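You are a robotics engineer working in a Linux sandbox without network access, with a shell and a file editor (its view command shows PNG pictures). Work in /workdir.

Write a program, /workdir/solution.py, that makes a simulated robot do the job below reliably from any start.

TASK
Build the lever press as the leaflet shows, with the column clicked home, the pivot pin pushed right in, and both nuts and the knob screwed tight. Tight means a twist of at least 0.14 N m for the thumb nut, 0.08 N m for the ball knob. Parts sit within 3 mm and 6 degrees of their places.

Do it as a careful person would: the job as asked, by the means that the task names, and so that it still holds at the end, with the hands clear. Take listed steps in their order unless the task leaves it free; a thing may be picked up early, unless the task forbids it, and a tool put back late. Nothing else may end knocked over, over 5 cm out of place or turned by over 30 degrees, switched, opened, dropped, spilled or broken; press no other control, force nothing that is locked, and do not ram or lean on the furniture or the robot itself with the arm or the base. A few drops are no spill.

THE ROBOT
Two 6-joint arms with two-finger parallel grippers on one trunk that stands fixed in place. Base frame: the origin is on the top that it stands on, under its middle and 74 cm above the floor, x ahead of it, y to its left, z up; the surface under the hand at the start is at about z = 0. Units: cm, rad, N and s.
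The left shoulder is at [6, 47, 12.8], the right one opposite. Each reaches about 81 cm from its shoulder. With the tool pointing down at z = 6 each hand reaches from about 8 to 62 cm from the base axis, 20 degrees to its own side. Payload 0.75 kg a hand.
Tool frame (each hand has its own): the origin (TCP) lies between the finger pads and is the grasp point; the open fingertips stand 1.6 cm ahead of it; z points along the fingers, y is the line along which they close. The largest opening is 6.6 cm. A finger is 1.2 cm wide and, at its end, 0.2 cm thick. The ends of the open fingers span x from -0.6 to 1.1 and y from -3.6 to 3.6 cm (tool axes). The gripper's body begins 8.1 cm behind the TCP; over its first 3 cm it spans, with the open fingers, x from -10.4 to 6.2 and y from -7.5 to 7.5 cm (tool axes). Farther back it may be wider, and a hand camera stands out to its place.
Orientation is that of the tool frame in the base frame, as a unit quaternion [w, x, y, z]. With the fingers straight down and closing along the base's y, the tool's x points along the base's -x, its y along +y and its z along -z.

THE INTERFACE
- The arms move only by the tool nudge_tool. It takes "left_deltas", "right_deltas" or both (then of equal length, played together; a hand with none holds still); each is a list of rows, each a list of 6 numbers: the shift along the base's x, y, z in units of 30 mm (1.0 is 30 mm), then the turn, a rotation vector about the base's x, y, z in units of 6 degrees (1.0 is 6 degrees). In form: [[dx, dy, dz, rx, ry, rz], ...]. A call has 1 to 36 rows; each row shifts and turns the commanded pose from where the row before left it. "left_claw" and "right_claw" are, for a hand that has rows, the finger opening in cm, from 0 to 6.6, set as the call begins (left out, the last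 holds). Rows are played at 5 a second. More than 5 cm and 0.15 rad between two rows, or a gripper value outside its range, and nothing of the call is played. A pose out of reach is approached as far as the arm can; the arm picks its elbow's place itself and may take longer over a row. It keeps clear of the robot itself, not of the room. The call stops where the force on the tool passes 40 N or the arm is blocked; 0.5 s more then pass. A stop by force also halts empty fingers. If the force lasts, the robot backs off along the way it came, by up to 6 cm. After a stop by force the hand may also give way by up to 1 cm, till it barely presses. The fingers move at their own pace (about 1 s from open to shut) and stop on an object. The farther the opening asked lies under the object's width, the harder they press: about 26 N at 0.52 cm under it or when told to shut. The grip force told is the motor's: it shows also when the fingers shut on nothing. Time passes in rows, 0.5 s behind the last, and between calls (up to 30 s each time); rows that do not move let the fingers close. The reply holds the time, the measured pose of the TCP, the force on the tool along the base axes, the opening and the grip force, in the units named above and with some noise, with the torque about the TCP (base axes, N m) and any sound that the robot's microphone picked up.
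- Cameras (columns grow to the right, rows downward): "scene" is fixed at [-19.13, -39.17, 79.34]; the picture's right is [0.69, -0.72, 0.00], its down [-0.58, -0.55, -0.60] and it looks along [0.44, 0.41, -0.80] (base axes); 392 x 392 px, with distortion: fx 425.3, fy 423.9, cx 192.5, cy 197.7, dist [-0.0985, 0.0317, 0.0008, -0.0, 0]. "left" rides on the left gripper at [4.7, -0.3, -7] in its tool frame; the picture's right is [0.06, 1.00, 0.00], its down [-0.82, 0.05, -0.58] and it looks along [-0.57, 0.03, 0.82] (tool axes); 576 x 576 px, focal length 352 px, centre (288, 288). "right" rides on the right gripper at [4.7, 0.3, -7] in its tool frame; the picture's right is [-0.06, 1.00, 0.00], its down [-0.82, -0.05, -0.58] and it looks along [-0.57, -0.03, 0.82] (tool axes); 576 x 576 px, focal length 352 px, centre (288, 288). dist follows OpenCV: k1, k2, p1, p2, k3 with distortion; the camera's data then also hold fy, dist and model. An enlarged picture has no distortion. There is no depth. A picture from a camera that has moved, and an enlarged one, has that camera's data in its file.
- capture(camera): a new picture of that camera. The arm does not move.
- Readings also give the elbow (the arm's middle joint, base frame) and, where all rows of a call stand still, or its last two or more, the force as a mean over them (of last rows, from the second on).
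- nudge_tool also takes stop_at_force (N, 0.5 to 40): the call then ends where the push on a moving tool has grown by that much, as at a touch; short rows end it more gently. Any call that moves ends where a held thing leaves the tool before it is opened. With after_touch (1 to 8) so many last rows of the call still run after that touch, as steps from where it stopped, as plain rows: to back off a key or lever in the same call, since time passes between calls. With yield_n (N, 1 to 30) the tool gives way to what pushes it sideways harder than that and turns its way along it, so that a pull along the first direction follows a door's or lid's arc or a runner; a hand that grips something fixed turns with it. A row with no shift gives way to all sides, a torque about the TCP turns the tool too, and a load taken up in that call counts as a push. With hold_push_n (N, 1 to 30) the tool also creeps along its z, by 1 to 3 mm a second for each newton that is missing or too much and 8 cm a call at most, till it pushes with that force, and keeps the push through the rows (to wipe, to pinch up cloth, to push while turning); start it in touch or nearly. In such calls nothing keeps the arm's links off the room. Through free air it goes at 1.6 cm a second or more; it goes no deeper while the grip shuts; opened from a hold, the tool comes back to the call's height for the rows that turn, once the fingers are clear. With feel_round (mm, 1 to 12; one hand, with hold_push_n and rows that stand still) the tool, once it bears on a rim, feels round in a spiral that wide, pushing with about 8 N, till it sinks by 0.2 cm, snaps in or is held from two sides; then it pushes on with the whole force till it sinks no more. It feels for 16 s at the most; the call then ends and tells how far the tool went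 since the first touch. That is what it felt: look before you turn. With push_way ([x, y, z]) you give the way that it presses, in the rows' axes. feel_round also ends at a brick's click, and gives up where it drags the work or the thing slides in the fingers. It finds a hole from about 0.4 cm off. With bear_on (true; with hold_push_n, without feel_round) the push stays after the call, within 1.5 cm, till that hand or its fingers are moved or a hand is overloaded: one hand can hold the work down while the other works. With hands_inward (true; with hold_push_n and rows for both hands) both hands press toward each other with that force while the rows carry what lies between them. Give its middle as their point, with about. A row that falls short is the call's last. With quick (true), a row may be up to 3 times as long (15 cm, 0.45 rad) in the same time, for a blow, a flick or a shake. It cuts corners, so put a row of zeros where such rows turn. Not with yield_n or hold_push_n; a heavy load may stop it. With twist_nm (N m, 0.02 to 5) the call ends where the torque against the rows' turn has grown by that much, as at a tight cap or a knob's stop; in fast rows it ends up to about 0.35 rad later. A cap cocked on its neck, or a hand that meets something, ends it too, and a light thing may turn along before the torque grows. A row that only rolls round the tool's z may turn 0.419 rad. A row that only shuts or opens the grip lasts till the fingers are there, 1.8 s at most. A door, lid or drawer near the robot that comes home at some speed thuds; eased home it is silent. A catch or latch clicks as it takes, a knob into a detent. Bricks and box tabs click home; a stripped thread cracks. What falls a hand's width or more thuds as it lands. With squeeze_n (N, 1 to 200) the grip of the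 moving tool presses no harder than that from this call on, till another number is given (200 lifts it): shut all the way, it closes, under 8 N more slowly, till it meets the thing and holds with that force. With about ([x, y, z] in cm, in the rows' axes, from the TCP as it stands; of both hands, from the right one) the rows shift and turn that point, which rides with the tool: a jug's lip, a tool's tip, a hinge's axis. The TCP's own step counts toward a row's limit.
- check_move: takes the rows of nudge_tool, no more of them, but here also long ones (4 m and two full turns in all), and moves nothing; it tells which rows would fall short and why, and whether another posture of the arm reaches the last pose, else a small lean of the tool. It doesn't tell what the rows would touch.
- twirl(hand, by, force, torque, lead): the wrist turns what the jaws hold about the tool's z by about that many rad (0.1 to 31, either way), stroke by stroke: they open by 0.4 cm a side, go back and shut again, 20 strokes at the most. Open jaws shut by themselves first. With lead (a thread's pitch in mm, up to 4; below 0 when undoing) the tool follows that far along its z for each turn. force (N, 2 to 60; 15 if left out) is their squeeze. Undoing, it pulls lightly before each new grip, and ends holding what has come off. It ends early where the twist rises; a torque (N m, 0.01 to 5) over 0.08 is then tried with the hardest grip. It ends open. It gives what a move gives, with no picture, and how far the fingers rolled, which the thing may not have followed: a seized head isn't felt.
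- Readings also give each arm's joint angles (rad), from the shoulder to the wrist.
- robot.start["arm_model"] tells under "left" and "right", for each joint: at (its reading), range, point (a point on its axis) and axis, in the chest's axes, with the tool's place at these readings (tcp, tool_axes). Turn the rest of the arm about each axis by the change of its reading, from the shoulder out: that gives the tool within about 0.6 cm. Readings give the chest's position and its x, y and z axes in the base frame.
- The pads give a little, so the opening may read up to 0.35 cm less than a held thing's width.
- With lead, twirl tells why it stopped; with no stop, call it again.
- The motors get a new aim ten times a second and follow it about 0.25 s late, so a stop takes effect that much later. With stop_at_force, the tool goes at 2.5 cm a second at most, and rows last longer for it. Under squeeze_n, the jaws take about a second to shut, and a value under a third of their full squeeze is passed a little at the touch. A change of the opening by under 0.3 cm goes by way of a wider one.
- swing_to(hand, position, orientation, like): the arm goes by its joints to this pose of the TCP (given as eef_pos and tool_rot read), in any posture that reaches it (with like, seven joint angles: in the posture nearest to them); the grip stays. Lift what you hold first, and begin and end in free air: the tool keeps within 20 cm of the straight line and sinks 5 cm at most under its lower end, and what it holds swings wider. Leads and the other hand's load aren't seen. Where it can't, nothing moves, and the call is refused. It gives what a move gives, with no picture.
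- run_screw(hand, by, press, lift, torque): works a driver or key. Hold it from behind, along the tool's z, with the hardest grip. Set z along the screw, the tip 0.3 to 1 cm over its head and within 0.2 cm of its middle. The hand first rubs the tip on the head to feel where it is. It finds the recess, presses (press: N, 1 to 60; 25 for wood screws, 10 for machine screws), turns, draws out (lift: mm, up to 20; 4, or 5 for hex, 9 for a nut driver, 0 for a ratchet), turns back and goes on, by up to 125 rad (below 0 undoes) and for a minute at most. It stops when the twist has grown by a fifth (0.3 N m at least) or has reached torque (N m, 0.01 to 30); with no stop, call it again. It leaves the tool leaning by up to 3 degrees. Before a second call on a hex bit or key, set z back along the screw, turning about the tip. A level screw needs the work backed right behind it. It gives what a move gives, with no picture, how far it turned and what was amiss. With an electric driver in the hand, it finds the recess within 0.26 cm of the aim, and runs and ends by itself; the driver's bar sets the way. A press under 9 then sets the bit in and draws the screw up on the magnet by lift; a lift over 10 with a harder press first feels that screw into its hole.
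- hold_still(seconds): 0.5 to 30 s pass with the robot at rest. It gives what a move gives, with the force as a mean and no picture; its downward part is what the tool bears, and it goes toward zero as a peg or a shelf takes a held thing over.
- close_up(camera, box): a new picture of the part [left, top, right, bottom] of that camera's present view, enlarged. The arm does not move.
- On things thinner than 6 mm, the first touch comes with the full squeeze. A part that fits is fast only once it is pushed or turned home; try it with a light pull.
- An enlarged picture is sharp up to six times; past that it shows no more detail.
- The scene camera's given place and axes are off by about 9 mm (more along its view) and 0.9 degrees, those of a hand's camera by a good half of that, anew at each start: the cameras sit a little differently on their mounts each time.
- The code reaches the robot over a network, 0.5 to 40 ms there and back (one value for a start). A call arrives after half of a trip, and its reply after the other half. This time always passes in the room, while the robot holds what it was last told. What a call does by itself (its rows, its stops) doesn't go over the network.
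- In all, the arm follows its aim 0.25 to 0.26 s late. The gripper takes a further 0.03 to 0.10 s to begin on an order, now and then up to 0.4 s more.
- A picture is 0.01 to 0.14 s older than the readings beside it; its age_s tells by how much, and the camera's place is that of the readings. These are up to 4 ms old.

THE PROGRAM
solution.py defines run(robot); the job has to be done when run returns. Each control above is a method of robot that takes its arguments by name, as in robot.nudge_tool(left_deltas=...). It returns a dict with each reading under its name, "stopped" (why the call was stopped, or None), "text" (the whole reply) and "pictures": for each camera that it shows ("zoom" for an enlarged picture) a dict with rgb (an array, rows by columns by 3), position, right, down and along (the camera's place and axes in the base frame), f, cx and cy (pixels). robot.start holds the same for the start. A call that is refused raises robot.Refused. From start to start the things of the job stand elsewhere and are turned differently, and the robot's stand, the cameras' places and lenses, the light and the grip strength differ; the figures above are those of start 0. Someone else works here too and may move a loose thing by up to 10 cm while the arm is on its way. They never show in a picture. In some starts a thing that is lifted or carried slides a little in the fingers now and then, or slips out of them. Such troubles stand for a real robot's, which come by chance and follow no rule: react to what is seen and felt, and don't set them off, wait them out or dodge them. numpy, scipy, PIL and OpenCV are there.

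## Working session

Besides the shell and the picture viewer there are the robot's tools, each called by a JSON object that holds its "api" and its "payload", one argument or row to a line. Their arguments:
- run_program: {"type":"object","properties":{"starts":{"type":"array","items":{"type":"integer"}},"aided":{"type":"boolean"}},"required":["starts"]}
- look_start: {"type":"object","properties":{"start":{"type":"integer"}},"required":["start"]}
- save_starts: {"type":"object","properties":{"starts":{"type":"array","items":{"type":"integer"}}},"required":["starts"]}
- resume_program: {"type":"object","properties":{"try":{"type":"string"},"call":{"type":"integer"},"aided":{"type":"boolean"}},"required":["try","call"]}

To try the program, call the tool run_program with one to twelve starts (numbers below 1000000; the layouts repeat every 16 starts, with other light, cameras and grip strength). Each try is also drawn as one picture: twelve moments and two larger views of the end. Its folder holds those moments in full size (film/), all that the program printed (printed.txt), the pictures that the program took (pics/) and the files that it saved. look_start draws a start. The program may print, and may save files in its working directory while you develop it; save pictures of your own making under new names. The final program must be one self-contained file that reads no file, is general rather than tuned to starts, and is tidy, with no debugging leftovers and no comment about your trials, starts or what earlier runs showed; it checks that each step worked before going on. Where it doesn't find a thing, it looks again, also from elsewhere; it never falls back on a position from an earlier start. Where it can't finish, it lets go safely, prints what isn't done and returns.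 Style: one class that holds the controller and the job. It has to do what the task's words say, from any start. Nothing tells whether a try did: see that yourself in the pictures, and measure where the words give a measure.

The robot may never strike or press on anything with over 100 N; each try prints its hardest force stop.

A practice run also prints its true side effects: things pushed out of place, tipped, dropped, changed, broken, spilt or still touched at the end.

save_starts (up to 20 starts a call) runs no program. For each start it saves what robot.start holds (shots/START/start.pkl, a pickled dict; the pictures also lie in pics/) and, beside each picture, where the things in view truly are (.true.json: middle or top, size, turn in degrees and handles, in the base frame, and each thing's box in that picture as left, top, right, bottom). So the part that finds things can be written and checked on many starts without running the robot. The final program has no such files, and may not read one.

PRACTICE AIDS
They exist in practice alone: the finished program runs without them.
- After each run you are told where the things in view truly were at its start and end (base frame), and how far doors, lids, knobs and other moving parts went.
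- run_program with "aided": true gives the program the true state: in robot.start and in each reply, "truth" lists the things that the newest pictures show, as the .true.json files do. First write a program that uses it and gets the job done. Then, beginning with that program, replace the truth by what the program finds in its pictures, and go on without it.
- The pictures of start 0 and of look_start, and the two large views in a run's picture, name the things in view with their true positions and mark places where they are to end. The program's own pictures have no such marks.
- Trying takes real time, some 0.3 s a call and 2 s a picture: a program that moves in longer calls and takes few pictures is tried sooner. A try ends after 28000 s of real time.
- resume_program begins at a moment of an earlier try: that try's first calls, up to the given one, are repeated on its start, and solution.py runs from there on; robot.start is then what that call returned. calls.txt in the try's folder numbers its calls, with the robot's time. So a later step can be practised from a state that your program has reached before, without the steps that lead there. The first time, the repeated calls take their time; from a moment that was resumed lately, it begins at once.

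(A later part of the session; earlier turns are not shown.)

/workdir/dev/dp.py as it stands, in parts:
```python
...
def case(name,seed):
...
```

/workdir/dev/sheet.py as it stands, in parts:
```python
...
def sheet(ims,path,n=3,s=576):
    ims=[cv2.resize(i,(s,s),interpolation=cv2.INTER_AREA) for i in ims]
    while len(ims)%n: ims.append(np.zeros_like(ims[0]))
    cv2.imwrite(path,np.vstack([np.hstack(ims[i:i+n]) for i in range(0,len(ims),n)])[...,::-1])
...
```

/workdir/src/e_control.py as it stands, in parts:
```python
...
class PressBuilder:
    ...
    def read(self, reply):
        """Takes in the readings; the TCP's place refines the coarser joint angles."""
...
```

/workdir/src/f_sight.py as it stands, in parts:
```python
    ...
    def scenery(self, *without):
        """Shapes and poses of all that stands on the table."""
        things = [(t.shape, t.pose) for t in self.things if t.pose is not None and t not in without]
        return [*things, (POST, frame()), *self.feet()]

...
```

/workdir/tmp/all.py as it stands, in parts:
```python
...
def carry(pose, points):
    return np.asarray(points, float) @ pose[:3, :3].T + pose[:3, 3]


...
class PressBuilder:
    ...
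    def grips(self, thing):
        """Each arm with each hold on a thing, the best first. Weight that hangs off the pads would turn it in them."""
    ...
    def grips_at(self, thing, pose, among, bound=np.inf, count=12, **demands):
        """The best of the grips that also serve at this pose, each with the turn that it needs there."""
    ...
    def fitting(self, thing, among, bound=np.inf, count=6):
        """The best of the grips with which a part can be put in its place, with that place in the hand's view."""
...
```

```bash
cd /workdir && cat > tmp/d1.py <<'EOF'
import sys;A=sys.argv[1:];sys.argv=['',0,0]
exec(open('/workdir/dev/dp.py').read())
def show(L): return [(k.arm.name[0],k.hold.rank,k.hold.tilt,round(float(k.cost),1)) for k in L[:8]]
ims=[]
for a in A:
    name,seed=a.split(':');b,t,txt=case(name,int(seed));print(txt);g=b.grips(t)
    print(' takes',show(b.grips_at(t,t.pose,g,count=16)));print(' banked',show(b.grips_at(t,t.pose,g,count=16,banks=(-.2,.2))));print(' fit',show(b.fitting(t,g)))
    im=np.full((500,500,3),255,np.uint8);c=t.pose[:2,3]
    for sh,P in b.scenery():
        for s in sh.solids: cv2.polylines(im,[cv2.convexHull(((carry(P,s)[:,:2]-c)*[10,-10]+250).astype(np.int32))],True,(255,0,0) if sh is t.shape else (0,0,0))
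    ims.append(im)
sheet(ims,'/workdir/tmp/a.png',min(4,len(ims)),370)
EOF
python3 tmp/d1.py plate:1081 plate:1221 plate:1241 head:1246 spring:1148 lever:1090 lever:1150 lever:1250
```

```text
plate seed 1081 062_start39 rest 0 at [21. -5.] on True room 0.0
 takes []
 banked []
 fit [('r', 0, 0, 2.4), ('l', 0, 0, 2.6), ('r', 0, 8, 3.3), ('r', 0, -8, 3.3), ('l', 0, -8, 3.4), ('l', 0, 8, 3.6)]
plate seed 1221 059_start42 rest 0 at [29.  5.] on False room 0.5
 takes []
 banked []
 fit [('l', 0, 0, 2.4), ('l', 0, 8, 3.3), ('l', 0, -8, 3.3), ('l', 0, 16, 4.3), ('l', 0, -16, 4.4), ('l', 0, 30, 6.6)]
plate seed 1241 062_start51 rest 0 at [28.  5.] on False room 0.1
 takes []
 banked []
 fit [('r', 0, 0, 2.5), ('l', 0, 0, 2.6), ('r', 0, 8, 3.3), ('r', 0, -8, 3.4), ('l', 0, -8, 3.4), ('l', 0, 8, 3.5)]
head seed 1246 062_start53 rest 3 at [34.  9.] on False room 3.3
 takes [('r', 2, 90, 5.9), ('r', 2, 80, 6.1), ('l', 2, -100, 6.5), ('l', 2, 100, 6.6), ('l', 2, -110, 6.7), ('l', 2, 110, 6.8), ('r', 0, 100, 6.8), ('l', 2, -120, 7.0)]
 banked [('r', 2, 70, 5.9), ('r', 2, 80, 6.0), ('l', 2, 80, 6.4), ('r', 2, 90, 6.4), ('l', 2, 90, 6.5), ('l', 2, -100, 6.7), ('l', 2, 100, 6.9), ('r', 0, 90, 6.9)]
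 fit [('r', 0, 0, 2.8), ('r', 0, 8, 3.7), ('r', 1, 0, 4.9), ('r', 0, 16, 4.9), ('r', 1, 0, 5.2), ('r', 1, -8, 5.6)]
spring seed 1148 059_start33 rest 1 at [ 20. -12.] on False room 0.5
 takes []
 banked []
 fit [('r', 0, 0, 1.4), ('r', 0, -8, 1.9), ('r', 0, -16, 3.1), ('r', 0, 8, 3.5), ('r', 1, -8, 5.2), ('r', 1, 0, 5.2)]
lever seed 1090 059_start41 rest 2 at [ 24. -16.] on False room 3.9
 takes [('r', 1, 110, 5.7), ('r', 1, 130, 6.1), ('r', 1, 120, 6.2)]
 banked []
 fit [('r', 0, 8, 0.9), ('r', 0, 0, 1.0), ('r', 0, 16, 2.1), ('r', 0, -8, 2.2), ('r', 0, -16, 3.7), ('r', 0, 0, 5.2)]
lever seed 1150 062_start56 rest 1 at [ 25. -14.] on False room 3.3
 takes [('r', 1, -90, 1.6), ('r', 1, -80, 2.0), ('r', 1, -100, 2.0), ('r', 1, -70, 2.4), ('r', 1, -60, 3.0), ('l', 1, -60, 5.2), ('l', 1, -50, 6.3), ('r', 1, -50, 6.4)]
 banked []
 fit [('r', 0, 8, 1.1), ('r', 0, 0, 1.7), ('r', 0, 16, 1.7), ('r', 0, 30, 4.0), ('l', 0, -8, 4.1), ('r', 0, -8, 4.4)]
lever seed 1250 062_start39 rest 2 at [ 25. -12.] on False room 3.9
 takes [('r', 1, 90, 1.6), ('r', 1, 100, 2.0), ('r', 1, -90, 2.0), ('r', 1, -100, 2.3), ('r', 1, 110, 2.4), ('r', 1, 80, 2.7), ('r', 1, 120, 2.8), ('r', 1, -80, 3.3)]
 banked []
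 fit [('r', 0, 8, 0.9), ('r', 0, 0, 1.0), ('r', 0, -8, 2.2), ('r', 0, 16, 2.2), ('r', 0, -16, 3.6), ('l', 0, 30, 4.5)]
```

View /workdir/tmp/a.png

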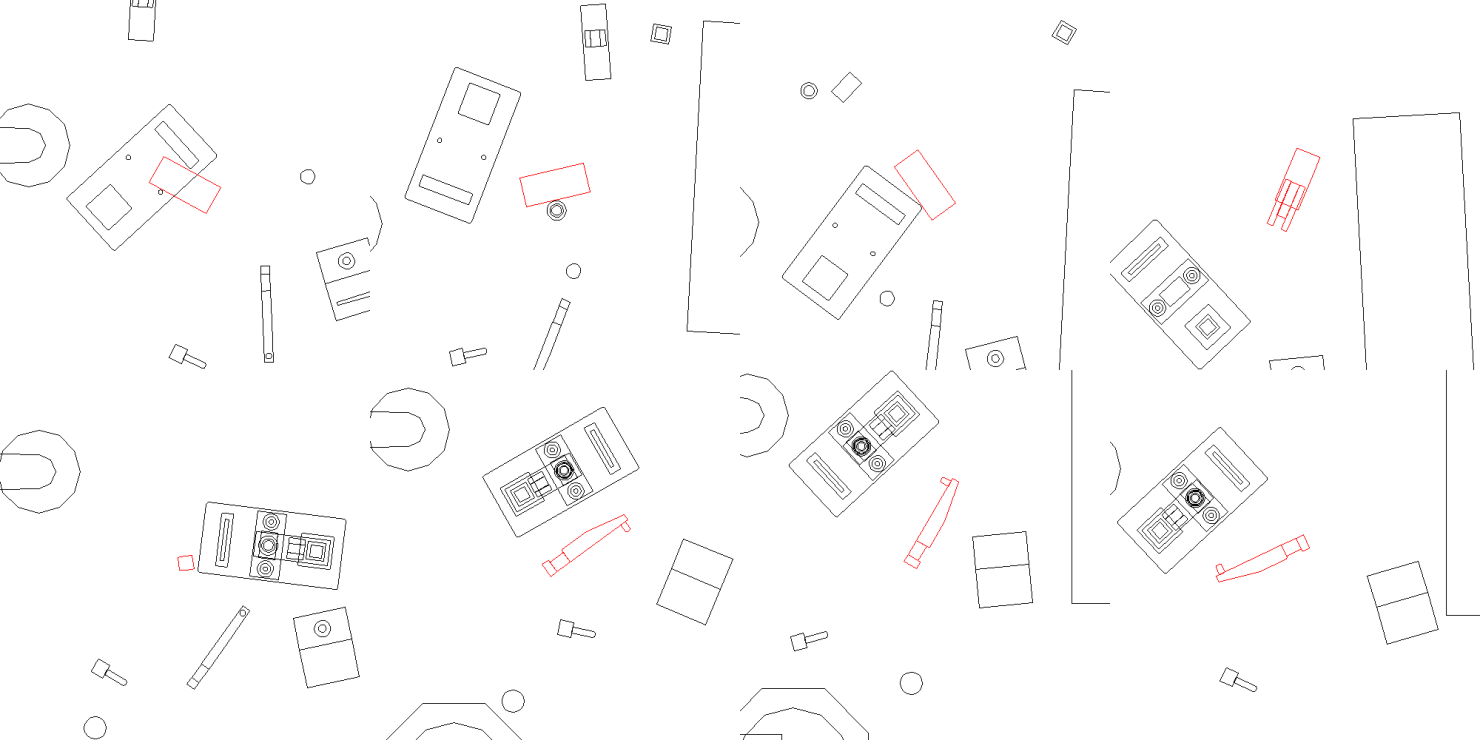

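```bash
cd /workdir && wc -l src/*.py && cat src/a_geom.py src/b_kit.py
```

```text
   190 src/a_geom.py
   129 src/b_kit.py
   254 src/c_vision.py
   185 src/d_arm.py
   208 src/e_control.py
   447 src/f_sight.py
   289 src/g_plan.py
   258 src/h_steps.py
  1960 total
from contextlib import suppress
from functools import lru_cache
from types import SimpleNamespace

import cv2
import numpy as np
from scipy.spatial import ConvexHull
from scipy.spatial.transform import Rotation

# A plain record that equals only itself.
Bag = type("Bag", (SimpleNamespace,), {"__eq__": object.__eq__, "__hash__": object.__hash__})

# ---------------------------------------------------------------- frames (cm, rad)

PI = np.pi
DEG = PI / 180
X, Y, Z = np.eye(3)
norm = np.linalg.norm


def rot(vector):
    return cv2.Rodrigues(np.asarray(vector, float))[0]


def rotvec(matrix):
    return Rotation.from_matrix(matrix[..., :3, :3]).as_rotvec()


def frame(position=(0, 0, 0), axes=np.eye(3)):
    pose = np.eye(4)
    pose[:3, :3], pose[:3, 3] = axes, position
    return pose


def turn(vector):
    return frame(axes=rot(vector))


def inv(pose):
    return frame(-pose[:3, 3] @ pose[:3, :3], pose[:3, :3].T)


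def carry(pose, points):
    return np.asarray(points, float) @ pose[:3, :3].T + pose[:3, 3]


def step(twist):
    return frame(twist[:3], rot(twist[3:]))


def twist_of(pose):
    return np.concatenate([pose[..., :3, 3], rotvec(pose)], -1)


def rigid(pose):
    """The pose freed of rounding errors, which would grow from one use to the next."""
    return step(twist_of(pose))


def adjoint(pose):
    """Takes a twist in the pose's own frame to the frame that the pose is given in."""
    axes = pose[:3, :3]
    return np.block([[axes, np.cross(np.eye(3), pose[:3, 3]) @ axes], [np.zeros((3, 3)), axes]])


def unit(vectors):
    return vectors / np.maximum(norm(vectors, axis=-1, keepdims=True), 1e-12)


def wrap(angle, period=2 * PI):
    return (angle + period / 2) % period - period / 2


def heading(pose):
    return np.arctan2(pose[1, 0], pose[0, 0])


def swing(start, end):
    """The shortest rotation that takes one direction to another, as a vector."""
    axis = np.cross(start, end)
    return unit(axis) * np.arctan2(norm(axis), start @ end)


# ---------------------------------------------------------------- solid models

def square(x, y, *levels):
    """Corners of stacked rectangles, each given as (z, half length, half width)."""
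    return np.array([(x + i * a, y + j * b, z) for z, a, b in levels for i in (-1, 1) for j in (-1, 1)])


def lathe(x, y, *levels, sides=28):
    """Corners of stacked circles, each given as (z, radius)."""
    angles = np.arange(sides) * 2 * PI / sides
    return np.array([(x + r * np.cos(a), y + r * np.sin(a), z) for z, r in levels for a in angles])


def crosswise(x, z, *levels):
    """A lathed solid along y."""
    return lathe(x, z, *levels)[:, [0, 2, 1]]


def slab(outline, half):
    """An outline in x and z, given a thickness along y."""
    return np.array([(x, y, z) for x, z in outline for y in (-half, half)])


def block(x, y, a, b, low, high, radius=0.0):
    """A box with rounded edges."""
    core = square(x, y, (low + radius, a - radius, b - radius), (high - radius, a - radius, b - radius))
    arc = np.array([(np.cos(t), np.sin(t), 0) for t in np.radians([0, 20, 45, 70, 90])])
    rounds = np.vstack([np.roll(arc, k, 1) for k in range(3)]) * radius
    return np.unique(np.vstack([c + rounds * np.sign(c - core.mean(0)) for c in core]).round(6), axis=0)


def make_shape(solids, holes=(), spacing=0.15, ball=None, berth=0.0):
    """A union of convex solids less convex holes, with sample points along all of its edges."""
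    planes, rows = [], []
    for index, corners in enumerate([*solids, *holes]):
        hull = ConvexHull(corners)
        planes.append(hull.equations[np.unique(hull.equations.round(4) + 0.0, axis=0, return_index=True)[1]])
        side = 1 if index < len(solids) else -1
        for face, others in enumerate(hull.neighbors):
            for k, other in enumerate(others):
                one, two = hull.equations[[face, other], :3]
                if other < face or one @ two > 0.9999:
                    continue
                a, b = corners[np.delete(hull.simplices[face], k)]
                length = norm(b - a)
                middle = unit(one + two)
                crease = 1.0 if one @ two < 0.88 else 0.3 * (length > 0.5 and np.sort(abs(middle))[1] > 0.7 and one @ two < 0.95)
                if not crease and length < 0.15:
                    continue
                count = max(1, round(length / spacing))
                for t in (np.arange(count) + 0.5) / count:
                    rows.append([*a + (b - a) * t, *(b - a) / length, *one, *two, *middle * side,
                                 crease, length / count, index])
    rows = np.array(rows)
    corners = np.vstack(solids)
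    shape = Bag(solids=list(solids), planes=np.vstack(planes), starts=np.cumsum([0] + [len(p) for p in planes[:-1]]),
                ball=ball, berth=berth, corners=corners[ConvexHull(corners).vertices], low=corners.min(0), high=corners.max(0))
    shape.middle, shape.radius = (shape.low + shape.high) / 2, norm(shape.high - shape.low) / 2
    across = np.cross(rows[:, 3:6], rows[:, 12:15])
    filled = sum(inside(shape, rows[:, :3] + 0.012 * (np.cos(a) * rows[:, 12:15] + np.sin(a) * across)).astype(int)
                 for a in (np.arange(24) + 0.37) * PI / 12)
    real = (filled > 0) & (filled < 23) & ((abs(filled - 12) > 1) | (rows[:, 15] < 1))
    shape.edges = rows[real & ((rows[:, 15] == 1) | (rows[:, 17] < len(solids)))]
    skin = np.vstack([corners, rows[rows[:, 17] < len(solids), :3]])
    shape.skin = skin[np.unique((skin / (4 * spacing)).round() + 0.0, axis=0, return_index=True)[1]]
    scatter = np.random.default_rng(0).uniform(shape.low, shape.high, (400, 3))
    shape.core = scatter[inside(shape, scatter)][:80]
    return shape


def depths(shape, points):
    """How far the points lie outside each solid and hole (below zero within it)."""
    return np.maximum.reduceat(points @ shape.planes[:, :3].T + shape.planes[:, 3], shape.starts, axis=1)


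def inside(shape, points):
    within, count = depths(shape, points) < 0, len(shape.solids)
    return within[:, :count].any(1) & ~within[:, count:].any(1)


def hides(shape, points, eye):
    """Whether the shape lies between each point and the eye (all in the shape's frame)."""
    span = norm(eye - points, axis=1)[:, None]
    rate = (eye - points) / span @ shape.planes[:, :3].T
    rate[abs(rate) < 1e-9] = 1e-9
    cut = -(points @ shape.planes[:, :3].T + shape.planes[:, 3]) / rate
    enter = np.maximum(np.maximum.reduceat(np.where(rate < 0, cut, -1e9), shape.starts, axis=1), 0.04)
    leave = np.minimum(np.minimum.reduceat(np.where(rate > 0, cut, 1e9), shape.starts, axis=1), span)
    count = len(shape.solids)
    probe = np.hstack([enter[:, :count], leave[:, count:]])[:, :, None] + 0.01
    within = (probe > enter[:, None]) & (probe < leave[:, None])
    return (within[..., :count].any(2) & ~within[..., count:].any(2)).any(1)


def gaps(bodies, obstacles, far=4.0):
    """The free distance from the bodies to each obstacle; both are lists of shapes with their poses."""
    middles = np.array([carry(pose, shape.middle) for shape, pose in obstacles])
    radii, berths = np.array([(shape.radius, shape.berth) for shape, _ in obstacles]).T
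    result = far + berths
    for shape, pose in bodies:
        for k in np.flatnonzero(norm(middles - carry(pose, shape.middle), axis=1) < radii + shape.radius + result):
            other, between = obstacles[k][0], inv(obstacles[k][1]) @ pose
            middle = carry(between, shape.middle)
            if norm(middle - np.clip(middle, other.low, other.high)) < shape.radius + result[k]:
                result[k] = min(result[k], depths(other, carry(between, shape.skin))[:, :len(other.solids)].min(),
                                depths(shape, carry(inv(between), other.skin))[:, :len(shape.solids)].min())
    return result - berths


# ---------------------------------------------------------------- the kit

def bore(x, y, radius, low, high, chamfer):
    """A round hole with a chamfered mouth."""
    return [lathe(x, y, (low, radius), (high - chamfer, radius)),
            lathe(x, y, (high - chamfer, radius), (high, radius + chamfer))]


def pocket(x, a, b, low, high, chamfer):
    """A rectangular hole with a chamfered mouth."""
    return [square(x, 0, (low, a, b), (high - chamfer, a, b)),
            square(x, 0, (high - chamfer, a, b), (high, a + chamfer, b + chamfer))]


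def pin_hole(x, z, half):
    """A hole along y, chamfered at both ends."""
    return [crosswise(x, z, (0.1 - half, 0.415), (half - 0.1, 0.415)),
            *(crosswise(x, z, (s * (half - 0.1), 0.415), (s * half, 0.515)) for s in (-1, 1))]


SHAPES = {
    "base": make_shape(
        [block(0, 0, 9.5, 4.8, 0, 1.4, 0.3), block(-6, 0, 2.2, 2.2, 1.25, 3.8, 0.13), block(6.45, 0, 0.8, 3.6, 1.3, 2.75, 0.1),
         *(lathe(0.5, y, (1.2, 0.29), (3.6, 0.29), (3.7, 0.2)) for y in (-3.2, 3.2))],
        pocket(-6, 1.22, 1.22, 1.4, 3.8, 0.16) + pocket(6.45, 0.27, 2.83, 1.4, 2.75, 0.13), 0.25),
    "plate": make_shape([block(0, 0, 2, 4.4, 0, 1)],
                        pocket(0, 1.13, 1.83, 0, 1, 0.1) + bore(0, -3.2, 0.34, 0, 1, 0.1) + bore(0, 3.2, 0.34, 0, 1, 0.1)),
    "nut": make_shape([lathe(0, 0, (0.4, 1.1), (1.3, 1.1), (1.4, 1.06)), lathe(0, 0, (0, 0.7), (0.4, 0.7))],
                      bore(0, 0, 0.34, 0, 1.4, 0.08)),
    "nest": make_shape([square(0, 0, (0, 1.04, 1.74), (0.06, 1.1, 1.8), (1.17, 1.1, 1.8)), block(0, 0, 1.1, 1.8, 1.23, 2.33)],
                       pocket(0, 0.34, 1.35, 1.2, 2.33, 0.06)),
    "guard": make_shape([square(0, 0, (0, 0.24, 2.8), (5.6, 0.24, 2.8), (6, 0.24, 2.4))]),
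    "column": make_shape([square(0, 0, (0, 1.15, 1.15), (0.05, 1.2, 1.2), (9, 1.2, 1.2)),
                          square(0, 0, (9, 0.8, 0.8), (11.08, 0.8, 0.8), (11.23, 0.66, 0.66))]),
    "head": make_shape(
        [block(3.25, 0, 5.05, 1.7, 0, 2.4, 0.08), block(2.7, 0, 1.1, 0.635, 2.4, 6.8),
         *(block(2.7, y, 1.1, 0.3825, 2.3, 8.8, 0.1) for y in (-1.0175, 1.0175))],
        [block(0, 0, 0.825, 0.825, 0, 2.4)] + bore(6.5, 0, 0.925, 0, 2.4, 0.12) + pin_hole(2.7, 7.6, 1.4), 0.2),
    "bush": make_shape([lathe(0, 0, (0, 0.83), (0.07, 0.9), (2.4, 0.9)), lathe(0, 0, (2.4, 1.3), (3.2, 1.3)),
                        lathe(0, 0, (3.2, 0.645), (3.7, 0.645))], bore(0, 0, 0.54, 0, 3.7, 0.08)),
    "spring": make_shape([lathe(0, 0, (0.21, 0.98), (1.99, 0.98))], [lathe(0, 0, (0.21, 0.745), (1.99, 0.745))]),
    "ram": make_shape([lathe(0, 0, (0, 0.4), (0.1, 0.5), (8.6, 0.5)), lathe(0, 0, (8.6, 1.1), (9.6, 1.1))]),
    "lever": make_shape(
        [slab([(-2.2, 0), (-1.23, 0), (-1.13, 0.1), (-1.13, 2), (-2.2, 2)], 0.6), block(0, 0, 1.13, 0.6, 0.4, 2),
         slab([(1.13, 0.1), (1.23, 0), (5.3, 0), (10.8, 1.1), (10.8, 2), (1.13, 2)], 0.6),
         lathe(9.95, 0, (2, 0.39), (3.1, 0.39), (3.2, 0.3))], pin_hole(0, 1.2, 0.6)),
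    "pin": make_shape([lathe(0, 0, (-1.8, 1), (0, 1), sides=6)[:, [0, 2, 1]],
                       crosswise(0, 0, (0, 0.4), (2.88, 0.4), (3.1, 0.25))]),
    "knob": make_shape([lathe(0, 0, *((1.22 + 1.5 * np.sin(a), 1.5 * np.cos(a)) for a in np.linspace(-0.95, 1.45, 9)), sides=16)],
                       ball=(1.22 * Z, 1.47)),
    "holder": make_shape([block(-2.6, 0, 2.2, 3.6, 0, 3), block(2.2, 0, 2.6, 3.6, 0, 1.58)],
                         [lathe(-2.6, 0, (0.4, 0.65), (3, 0.65)), block(2.6, 0, 0.4, 2.97, 0.4, 1.58)], 0.25),
    "leaflet": make_shape([slab([(-9.65, 0.2), (4.5, 26.5), (4.8, 26.35), (-9.35, 0.05)], 21)], spacing=0.5, berth=1.5),
}
SHAPES["spring"].corners = lathe(0, 0, (0, 1), (2.2, 1))  # It rests on its wire ends, beyond the rims that show.


def grip(point, across, width, tilt=0, blind=(0, 0)):
    """Where the pads meet a part, the line along which they close, the tool's best tilt about that line
    in degrees, and the tilts at which the part would hide itself from the hand's camera."""
    return Bag(point=np.array(point, float), across=across, width=width, tilt=tilt, blind=blind)


def kind(colour, turns, grips=(), host=None, places=(), depth=0.0, way=-Z, camera=None, hover=0.35, lead=frame(), falls=()):
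    """A part: its turns of symmetry (0 if round), its places on its host, how deep and which way it goes in,
    the side of the host from which that is best watched, how far out and how far askew it is lined up,
    and the sides on which it can come to lie when it falls."""
    spins = [turn(Z * angle) for angle in np.linspace(0, 2 * PI, turns or 24, endpoint=False)]
    return Bag(colour=colour, turns=turns, spins=spins, grips=grips, host=host, places=[frame(p) for p in places],
               depth=depth, way=way, camera=camera, hover=hover, lead=lead, rests=[-Z, *falls])


def slant(degrees):
    """The way down as a part sees it when it has tipped by that much about its y."""
    return rot(-Y * degrees * DEG) @ -Z


def cocked(degrees, shift):
    """The lever raised by that much about the rear edge of the fork's floor, and shifted along itself."""
    return frame((-1.1, 0, 0.4), rot(-Y * degrees * DEG)) @ frame((1.1 + shift, 0, -0.4))


KINDS = {
    "base": kind("green", 1, [grip((-6, 0, 2.3), X, 4.4)]),
    "plate": kind("dark", 2, [grip((0, 0, 0.8), X, 4), grip((1.565, 0, 0.8), X, 0.87)], "base", [(0.5, 0, 1.4)], 2.3),
    "nut": kind("steel", 0, [grip((0, 0, z), X, 2.2) for z in (1.1, 0.5)], "plate", [(0, -3.2, 1), (0, 3.2, 1)], 1.3,
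                falls=[X, Z]),
    "nest": kind("yellow", 2, [grip((0, 0, z), *side) for z in (1.95, 1.15) for side in ((X, 2.2), (Y, 3.6))],
                 "plate", [(0, 0, 0)], 1.0, hover=1.6, falls=[X, Y, Z]),
    "guard": kind("yellow", 2, [grip((0, 0, 5), X, 0.5), grip((0, 0, 4.8), Y, 5.6), grip((0.45, 0, 3.4), Y, 5.6),
                                grip((0.45, 0, 3), Z, 6)], "base", [(6.45, 0, 1.4)], 1.4, falls=[X]),
    "column": kind("steel", 4, [grip((0, 0, 10.4), X, 1.6), grip((0, 0, 5.5), X, 2.4)], "base", [(-6, 0, 1.4)], 2.4,
                   camera=-X, falls=[X]),
    "head": kind("green", 1, [grip((2.7, 0, 7.4), Y, 2.8), grip((2.7, 0, 4.2), X, 2.2), grip((2.7, 0, 3.4), Y, 2.8)],
                 "column", [(0, 0, 9)], 2.25, camera=-X, falls=[Y, -Y, slant(125), slant(-118)]),
    "bush": kind("yellow", 0, [grip((0, 0, 3.1), X, 2.6), grip((0, 0, 2.7), X, 2.6), grip((0, 0, 1), X, 1.8)],
                 "head", [(6.5, 0, 0)], 2.4, camera=X, falls=[slant(80.3), Z]),
    "spring": kind("blue", 0, [grip((0, 0, z), X, 2) for z in (1.4, 1.1)], "head", [(6.5, 0, 3.2)], 0.5, camera=X,
                   falls=[X]),
    "ram": kind("steel", 0, [grip((0, 0, 9.2), X, 2.2, -8, (0, 50)), grip((0, 0, 6.6), X, 1, -8, (0, 50))],
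                "head", [(6.5, 0, -3.2)], 6.9, camera=X, hover=2.05, falls=[slant(86)]),
    "lever": kind("red", 1, [grip((3.5, 0, 1.2), Y, 1.2, 4), grip((5.9, 0, 1.03), Z, 1.95, 90)], "head", [(2.7, 0, 6.4)], 2.0,
                  camera=-X, lead=frame(0.2 * Z) @ cocked(6, -0.45), falls=[Y, -Y]),
    "pin": kind("steel", 1, [grip((0, -1.1, 0.05), X, 2, 15), grip((0, 0.65, 0), Y, 4.9)], "head", [(2.7, -1.4, 7.6)], 3.1,
                way=Y, camera=-Y, falls=[-Y]),
    "knob": kind("dark", 0, [grip((0, 0, 1.25), X, 2.9)], "lever", [(9.95, 0, 2)], 1.2, camera=X, falls=[X]),
    "holder": kind("wood", 1),
    "leaflet": kind("steel", 1),
}
PLAINEST_FIRST = "base leaflet head lever holder spring nest bush knob plate column pin nut ram guard".split()
TWISTS = {"nut": 0.14, "knob": 0.08}
THREAD = 12 * PI
# The gap that a seated part may seem to leave. It is wider where a click or the twist already tells that it is home.
SEATED = dict.fromkeys(KINDS, 0.16) | {"nut": 0.25, "column": 0.25, "knob": 0.8}
IN_HOLDER = {"ram": frame((-2.6, 0, 0.4)), "guard": frame((2.6, 0, 0.4))}


def resting(shape, down, yaw, place):
    """The pose of a shape that lies on the table with its middle over that place."""
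    axes = rot(Z * yaw) @ (rot(X * PI) if down[2] > 0.99 else rot(swing(down, -Z)))
    return frame([*(place[:2] - (axes @ shape.middle)[:2]), -(shape.corners @ axes[2]).min()], axes)


def leanings(turns):
    """Ways down, about 20 degrees apart, for a part that leans on something."""
    return [rot(Z * yaw) @ slant(tip) for tip in range(20, 180, 20)
            for yaw in (np.arange(0, 2 * PI / turns, 0.4 / np.sin(tip * DEG)) if turns else [0])]
```

```bash
cd /workdir && cat src/g_plan.py
```

```text
    # ------------------------------------------------------------ choosing grips

    def grips(self, thing):
        """Each arm with each hold on a thing, the best first. Weight that hangs off the pads would turn it in them."""
        found, weight = [], thing.shape.core.mean(0)
        for hold in holds(thing.name):
            overhang = abs(np.cross(carry(hold.pose, weight) - PAD, hold.pose[:3, :3] @ thing.pose[2, :3])[1])
            cost = 0.7 * hold.rank + 0.04 * hold.askew + 0.6 * overhang + 0.7 * thing.tried.count((hold.rank, hold.tilt))
            found += [Bag(arm=arm, hold=hold, cost=cost, turns=[]) for arm in self.arms]
        return sorted(found, key=lambda grip: grip.cost)

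    def sidestep(self, thing, pose):
        """The shift that draws a thing away from an arm's shoulder, close to which it can't be lifted straight."""
        offsets = np.vstack([carry(pose, thing.shape.skin) - arm.shoulder for arm in self.arms]) * [1, 1, 0]
        nearest = offsets[np.argmin(norm(offsets, axis=1))]
        return unit(nearest) * np.clip(13 - norm(nearest), 0, 2.5)

    def stance(self, arm, thing, hold, pose, retreat=None, camera=None, banks=(0,)):
        """The best of the like turns in which a thing at that pose can be held, with room to come and go."""
        options, obstacles = [], self.scenery(thing)
        retreat = 3 * Z + self.sidestep(thing, pose) if retreat is None else retreat
        for spin, bank in [(spin, bank) for spin in thing.kind.spins for bank in banks]:
            tool = pose @ spin @ inv(hold.pose) @ pivot(X * bank)
            if tool[2, 2] < 0.1 and off_table(tool, hold.opening):
                tools = [tool, frame(retreat) @ tool, frame(retreat + 2 * Z) @ tool, tool @ frame(-4 * Z)]
                joints = np.array([joints_for(arm, each) for each in tools])
                if in_range(joints):
                    aside = 0 if camera is None else 2 * (1 - tool[:3, 0] @ camera)
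                    options.append(Bag(cost=strain(joints) + 0.03 * joints[0, 5] ** 2 + aside + 3 * abs(tool[2, 1]),
                                       pose=tool @ hold.pose, tools=tools))
        best = Bag(cost=np.inf)
        for option in sorted(options, key=lambda o: o.cost):
            if option.cost >= best.cost:
                break
            hands = [hand_bodies(tool, hold.opening - 0.1) for tool in option.tools]
            fingers = gaps([body for hand in hands for body in hand[:2]], obstacles).min()
            palm = gaps([body for hand in hands for body in hand[2:]], obstacles + [(TABLE, frame())]).min()
            option.cost += max(1.2 - fingers, 0) * 2 + max(2 - palm, 0) * 2
            if fingers > 0 and palm > 0.5 and option.cost < best.cost:
                if gaps(hands[0], self.feet(), 10.0).min() < 9:
                    option.cost += self.squeeze(arm, option.tools, hold.opening)
                best = option if option.cost < best.cost else best
        return best

    def squeeze(self, arm, tools, opening):
        """The cost of tool poses so near the arm's foot that the robot barely allows them, or not at all."""
        if not arm.load and abs(arm.claw - opening) > 0.3:
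            self.set_claw(arm, opening)
        inward = unit((arm.shoulder - tools[0][:3, 3]) * [1, 1, 0])
        over = joint_line(arm.goal, drawn_in(arm, tools[-1], 24, 70), 5)
        for cost, margin in ((np.inf, -0.3 * Z), (3, 0.6 * (inward - Z))):
            if not self.allowed(arm, over + [joints_for(arm, frame(margin) @ tool) for tool in tools[::-1]], alone=True):
                return cost
        return 0

    def grips_at(self, thing, pose, among, bound=np.inf, count=12, **demands):
        """The best of the grips that also serve at this pose, each with the turn that it needs there."""
        found = []
        for grip in among:
            if grip.cost < bound:
                stance = self.stance(grip.arm, thing, grip.hold, pose, **demands)
                if grip.cost + stance.cost < bound:
                    found.append(Bag(arm=grip.arm, hold=grip.hold, cost=grip.cost + stance.cost,
                                     turns=[*grip.turns, inv(pose) @ stance.pose]))
                    found = sorted(found, key=lambda each: each.cost)[:count]
                    bound = found[-1].cost if len(found) == count else bound
        return found

    def fitting(self, thing, among, bound=np.inf, count=6):
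        """The best of the grips with which a part can be put in its place, with that place in the hand's view."""
        host, entry, fit = self.named[thing.kind.host], thing.kind, []
        axes, mouth = host.pose[:3, :3], np.maximum(entry.way, 0) * entry.depth + 2 * entry.way
        for grip in among:
            arm, hold = grip.arm, grip.hold
            pixel = project(arm.lens, carry(inv(arm.mount) @ hold.pose, mouth))
            if (abs(pixel / arm.lens.size - 0.5) < 0.42).all() and (thing.name not in TWISTS or hold.tilt == hold.rank == 0):
                fit.append(Bag(arm=arm, hold=hold, turns=grip.turns,
                               cost=grip.cost + 2 * hold.rank + 0.04 * hold.askew + (hold.askew / 25) ** 2))
        return self.grips_at(thing, host.pose @ thing.seat @ entry.lead, sorted(fit, key=lambda grip: grip.cost), bound, count,
                             retreat=-axes @ entry.way * (entry.depth + entry.hover),
                             camera=None if entry.camera is None else axes @ entry.camera)

    def awkwardness(self, pose):
        """How hard the press would be to build with its base at that pose."""
        base, before, total = self.named["base"], [thing.pose for thing in self.things], 0.0
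        base.pose = pose
        for thing in self.parts:
            own = min(self.arms, key=lambda arm: norm(thing.pose[:3, 3] - arm.shoulder))
            thing.pose = self.named[thing.kind.host].pose @ thing.seat
            grips = [grip for grip in self.grips(thing) if grip.hold.askew < 50]
            for grip in grips:
                grip.cost += (grip.arm is not own) * (9 if thing.name in IN_HOLDER else 2)
            cost = 0.3 * norm(thing.pose[:3, 3] - own.shoulder)
            total += min([cost] + [found.cost for found in self.fitting(thing, grips, cost, 1)]) ** 2 / 8
        for thing, old in zip(self.things, before):
            thing.pose = old
        return total

    def base_route(self):
        """Free steps that slide the base to where the press is easier to build; none if it stands well enough."""
        base = self.named["base"]
        obstacles = self.scenery(base)
        need = np.minimum(gaps([(base.shape, base.pose)], obstacles), 1.8) - 0.1
        best = Bag(cost=self.awkwardness(base.pose) - 3, cell=(0, 0, 0), route=[])
        border, met = [best], {best.cell}
        for _ in range(6):
            here = min(border, key=lambda node: node.cost, default=best)
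            border = [node for node in border if node is not here]
            for move in np.vstack([np.eye(3), -np.eye(3)]):
                x, y, yaw = cell = tuple(here.cell + move)
                pose = frame((3 * x, 3 * y, 0)) @ base.pose @ turn(Z * 0.3 * yaw)
                if cell not in met and (gaps([(base.shape, pose)], obstacles) > need).all():
                    border.append(Bag(cost=self.awkwardness(pose) + 0.7 * len(here.route), cell=cell, route=[*here.route, pose]))
                met.add(cell)
            best = min([best, *border], key=lambda node: node.cost)
            if all(node.cost > best.cost + 2 for node in border):
                break
        return best.route

    def clearings(self, thing, down):
        """Poses in which a thing can lie on a free spot with that side down, each with a cost.
        Spots with room round them and between the arms come first."""
        shape, obstacles, spots = thing.shape, self.scenery(thing), []
        radius = norm(carry(resting(shape, down, 0, 0 * Z), shape.corners)[:, :2], axis=1).max()
        disc = make_shape([lathe(0, 0, (0.5, radius), (8, radius), sides=12)], spacing=0.6)
        places = [np.array([x, y, 0.0]) for x in range(8, 42, 3) for y in range(-33, 34, 3)]
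        rooms = [gaps([(disc, frame(place))], obstacles).min() for place in places]
        costs = [max(norm(place - arm.shoulder) for arm in self.arms) - 3 * room for place, room in zip(places, rooms)]
        for k in np.argsort(costs):
            if rooms[k] > 0.8 and all(norm(places[k] - other) > 5 + 0.2 * len(spots) for other in spots):
                spots.append(places[k])
        turns = thing.kind.turns if abs(down[2]) > 0.99 else 1
        return [(0.4 * rank, resting(shape, down, yaw, spot)) for rank, spot in enumerate(spots)
                for yaw in (np.arange(0, 2 * PI / turns, PI / 6) if turns else [0])]

    def relay(self, thing, rest, takes, onward, best):
        """Improves on a plan, if it can, by laying the thing down where one of the onward grips can take it up."""
        for extra, stop in self.clearings(thing, thing.kind.rests[rest]) if takes and onward else []:
            extra += (8 if thing.name in IN_HOLDER else 2) + 3 * (rest > 0)
            for second in self.grips_at(thing, stop, onward, best.cost - extra - takes[0].cost, 1):
                for best in self.grips_at(thing, stop, takes, best.cost - extra - second.cost, 1):
                    best.cost, best.stop = best.cost + second.cost + extra, stop
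        return best

    def plan(self, thing):
        """The best grip for taking a part to its place or, where that serves better, first to a free spot,
        on which it is stood up or at least laid more handily."""
        grips = self.grips(thing)
        for banks in ((0,), (-0.2, 0.2)):
            takes = self.grips_at(thing, thing.pose, grips, count=16, banks=banks)
            best = (self.fitting(thing, takes, count=1) or [Bag(cost=np.inf)])[0]
            best.stop = None
            for rest in range(len(thing.kind.rests)):
                if rest == 0 or best.cost > 12 and thing.pose[2, 2] < 0.9:
                    there = [grip for grip in grips if rest in grip.hold.lies]
                    righting = [grip for grip in there if min(grip.hold.lies) < rest]
                    takes = self.grips_at(thing, thing.pose, there, best.cost, 5, banks=banks)
                    best = self.relay(thing, rest, takes, righting or self.fitting(thing, there), best)
            if best.cost < np.inf:
                best.take, best.give = best.turns
                return best
        thing.lost = not thing.host
        raise Impasse(f"there is no grip that takes the {thing.name} to its place")

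    # ------------------------------------------------------------ taking and giving

    def grasp(self, thing, plan):
        arm, hold = plan.arm, plan.hold
        reach = plan.take @ inv(hold.pose)
        self.make_way(arm)
        self.set_claw(arm, hold.opening, 2)
        self.travel(arm, self.vantage(arm, thing, thing.pose @ reach @ frame(-5 * Z)))
        seen = self.spot(view := self.look(arm), thing)
        if seen is not None:
            self.glide(arm, seen @ reach @ frame(-4 * Z))
            self.glide(arm, seen @ reach @ frame(-2 * Z), 0.5)
            seen = self.follow(view := self.look(arm), thing, seen)
        if seen is not None:
            self.settle(arm, seen @ reach @ frame(-2 * Z), within=(0.1, 0.15))
            self.glide(arm, seen @ reach, 0.4, free=False)
            seen = self.follow(view := self.look(arm), thing, seen)
        if seen is None:
            raise self.lose(view, thing)
        if norm((arm.tool - seen @ reach)[:3, 3]) < 0.7:
            self.set_claw(arm, 0)
        self.note("took", (arm.tool - seen @ reach)[:3, 3], arm.opening)
        if abs(arm.opening - hold.width + 0.1) > 0.35:
            thing.lost = not thing.host
            raise Setback(f"the fingers missed the {thing.name}")
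        miss = twist_of(frame(-PAD) @ inv(arm.tool) @ seen @ reach @ frame(PAD))
        arm.hold = arm.grasp = frame(PAD) @ step(miss * [1, 0, 1, 0, 1, 0]) @ frame(-PAD) @ hold.pose
        arm.load, thing.pose, thing.host, thing.worked = thing, None, None, False

    def lift(self, arm, toppled):
        """Raises the load until it hangs free, even if it swings down, and looks how it lies in the fingers."""
        longest = norm(carry(arm.hold, arm.load.shape.corners) - PAD, axis=1).max()
        aside = self.sidestep(arm.load, arm.tool @ arm.hold)
        if norm(aside) > 0.3:
            self.glide(arm, frame(aside + 0.6 * Z) @ arm.tool, 0.5, free=False)
        self.glide(arm, frame(max(4.5, toppled * (longest + 1 - arm.tool[2, 3])) * Z) @ arm.tool)
        self.check_hold(self.look(arm))

    def enter(self, thing, plan):
        """Lines the load up with its place and starts it in. Gives the load's pose once it is home."""
        arm, host, depth = plan.arm, self.named[thing.kind.host], thing.kind.depth
        out, tip, hover = -host.pose[:3, :3] @ thing.kind.way, np.maximum(thing.kind.way, 0) * depth, thing.kind.hover
        seat, thing.gap, thing.turned = thing.seat @ thing.kind.lead @ plan.give, np.inf, 0.0

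        def over(seen, gap):
            return frame(out * (depth + gap)) @ seen @ seat @ inv(arm.hold)

        for _ in range(5):
            self.travel(arm, self.vantage(arm, host, over(host.pose, hover + 1.65)))
            view = self.look(arm)
            self.check_hold(view)
            slid = twist_of(frame(-PAD) @ arm.hold @ inv(plan.hold.pose) @ frame(PAD))
            limits = (0.3, 0.5, 0.08) if thing.name in TWISTS else (1.5, 1.5, 0.5) if thing.name in IN_HOLDER else (0.6, 0.55, 0.25)
            if (abs(slid[::2]) > limits).any() and len(thing.tried) < 5:
                raise Setback(f"the {thing.name} has slid in the fingers")
            seen = self.spot(view, host)
            if seen is None:
                raise self.lose(view, host)
            thing.near = True
            self.glide(arm, over(seen, hover + 1.45))
            self.glide(arm, over(seen, hover + 0.15), 0.4)
            view = self.look(arm)
            self.check_hold(view)
            seen = self.follow(view, host, seen)
            if seen is None:
                continue
            home = seen @ seat
            self.settle(arm, over(seen, hover), carry(arm.hold, tip), (0.045, 0.15), out)
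            self.note("settled", carry(arm.tool @ arm.hold, tip) - carry(home, tip), self.true(thing))
            started, hold, arm.exit = over(seen, -0.7), arm.hold, out * (depth + hover + 0.15)
            self.glide(arm, started, 0.25, free=False)
            for sway in (2.5, 4):
                self.note("entered", carry(arm.tool @ arm.hold, tip) - carry(home, tip), self.true(thing))
                if (arm.tool - started)[:3, 3] @ out > 0.4:
                    self.wiggle(arm, started, -out, 4, sway)
            self.check_hold(self.look(arm))
            self.note("entered", carry(arm.tool @ arm.hold, tip) - carry(home, tip), self.true(thing))
            pose = arm.tool @ arm.hold
            if (carry(pose, tip) - carry(home, tip)) @ out < depth - 0.27 and norm(rotvec(inv(home) @ pose)) < 0.1:
                # Half hidden, the load shows how far it has slid back better than how it leans.
                arm.hold = frame((arm.hold - hold)[:3, 3] @ (way := out @ arm.tool[:3, :3]) * way) @ hold
                return home
            arm.goal, arm.exit = arm.joints, 0 * Z
            self.glide(arm, frame((hover + 1.15) * out) @ arm.tool, 0.4, free=False)
        raise Setback(f"the {thing.name} would not go in")

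    def let_go(self, arm):
        """Opens the fingers and draws back. The load counts as missing until it has been seen again."""
        thing, arm.load, arm.exit = arm.load, None, 0 * Z
        thing.pose, thing.lost, arm.goal, arm.sense = arm.tool @ arm.hold, True, arm.joints, np.zeros(6)
        self.drive(arm, [arm.joints], free=False)
        self.set_claw(arm, arm.opening + 1.4)
        self.glide(arm, arm.tool @ frame(-4.5 * Z), 0.6)

    def refuge(self, arm, *stops):
        """A pose in which the load can be put down as it is held: one of the stops, or on a free spot, upright if possible."""
        thing, hold = arm.load, Bag(pose=arm.hold, opening=min(arm.opening + 1.5, 6.6))
        for down in (None, *thing.kind.rests, arm.hold[2, :3]):
            best = Bag(cost=12, pose=None)
            for extra, stop in [(0, stop) for stop in stops] if down is None else self.clearings(thing, down):
                if extra < best.cost:
                    stance = self.stance(arm, thing, hold, frame(0.3 * Z) @ stop)
                    stance.cost += extra
                    best = stance if stance.cost < best.cost else best
            if best.pose is not None:
                return frame(-0.3 * Z) @ best.pose
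        raise Setback(f"there is nowhere to put the {thing.name} down")

    def put_down(self, arm, *stops):
        thing = arm.load
        for _ in range(3):
            pose, hold = self.refuge(arm, *stops), arm.hold
            self.travel(arm, frame(3 * Z) @ pose @ inv(hold))
            self.check_hold(self.look(arm))
            if norm(rotvec(inv(hold) @ arm.hold)) < 0.1:
                hold = arm.hold
                break
        thing.near = False
        self.glide(arm, frame(1.2 * Z) @ pose @ inv(hold), 0.5)
        self.glide(arm, frame(-0.3 * Z) @ pose @ inv(hold), 0.3, free=False)
        self.let_go(arm)
        thing.pose = pose
        if self.spot(view := self.look(arm), thing) is None:
            raise self.lose(view, thing)
```

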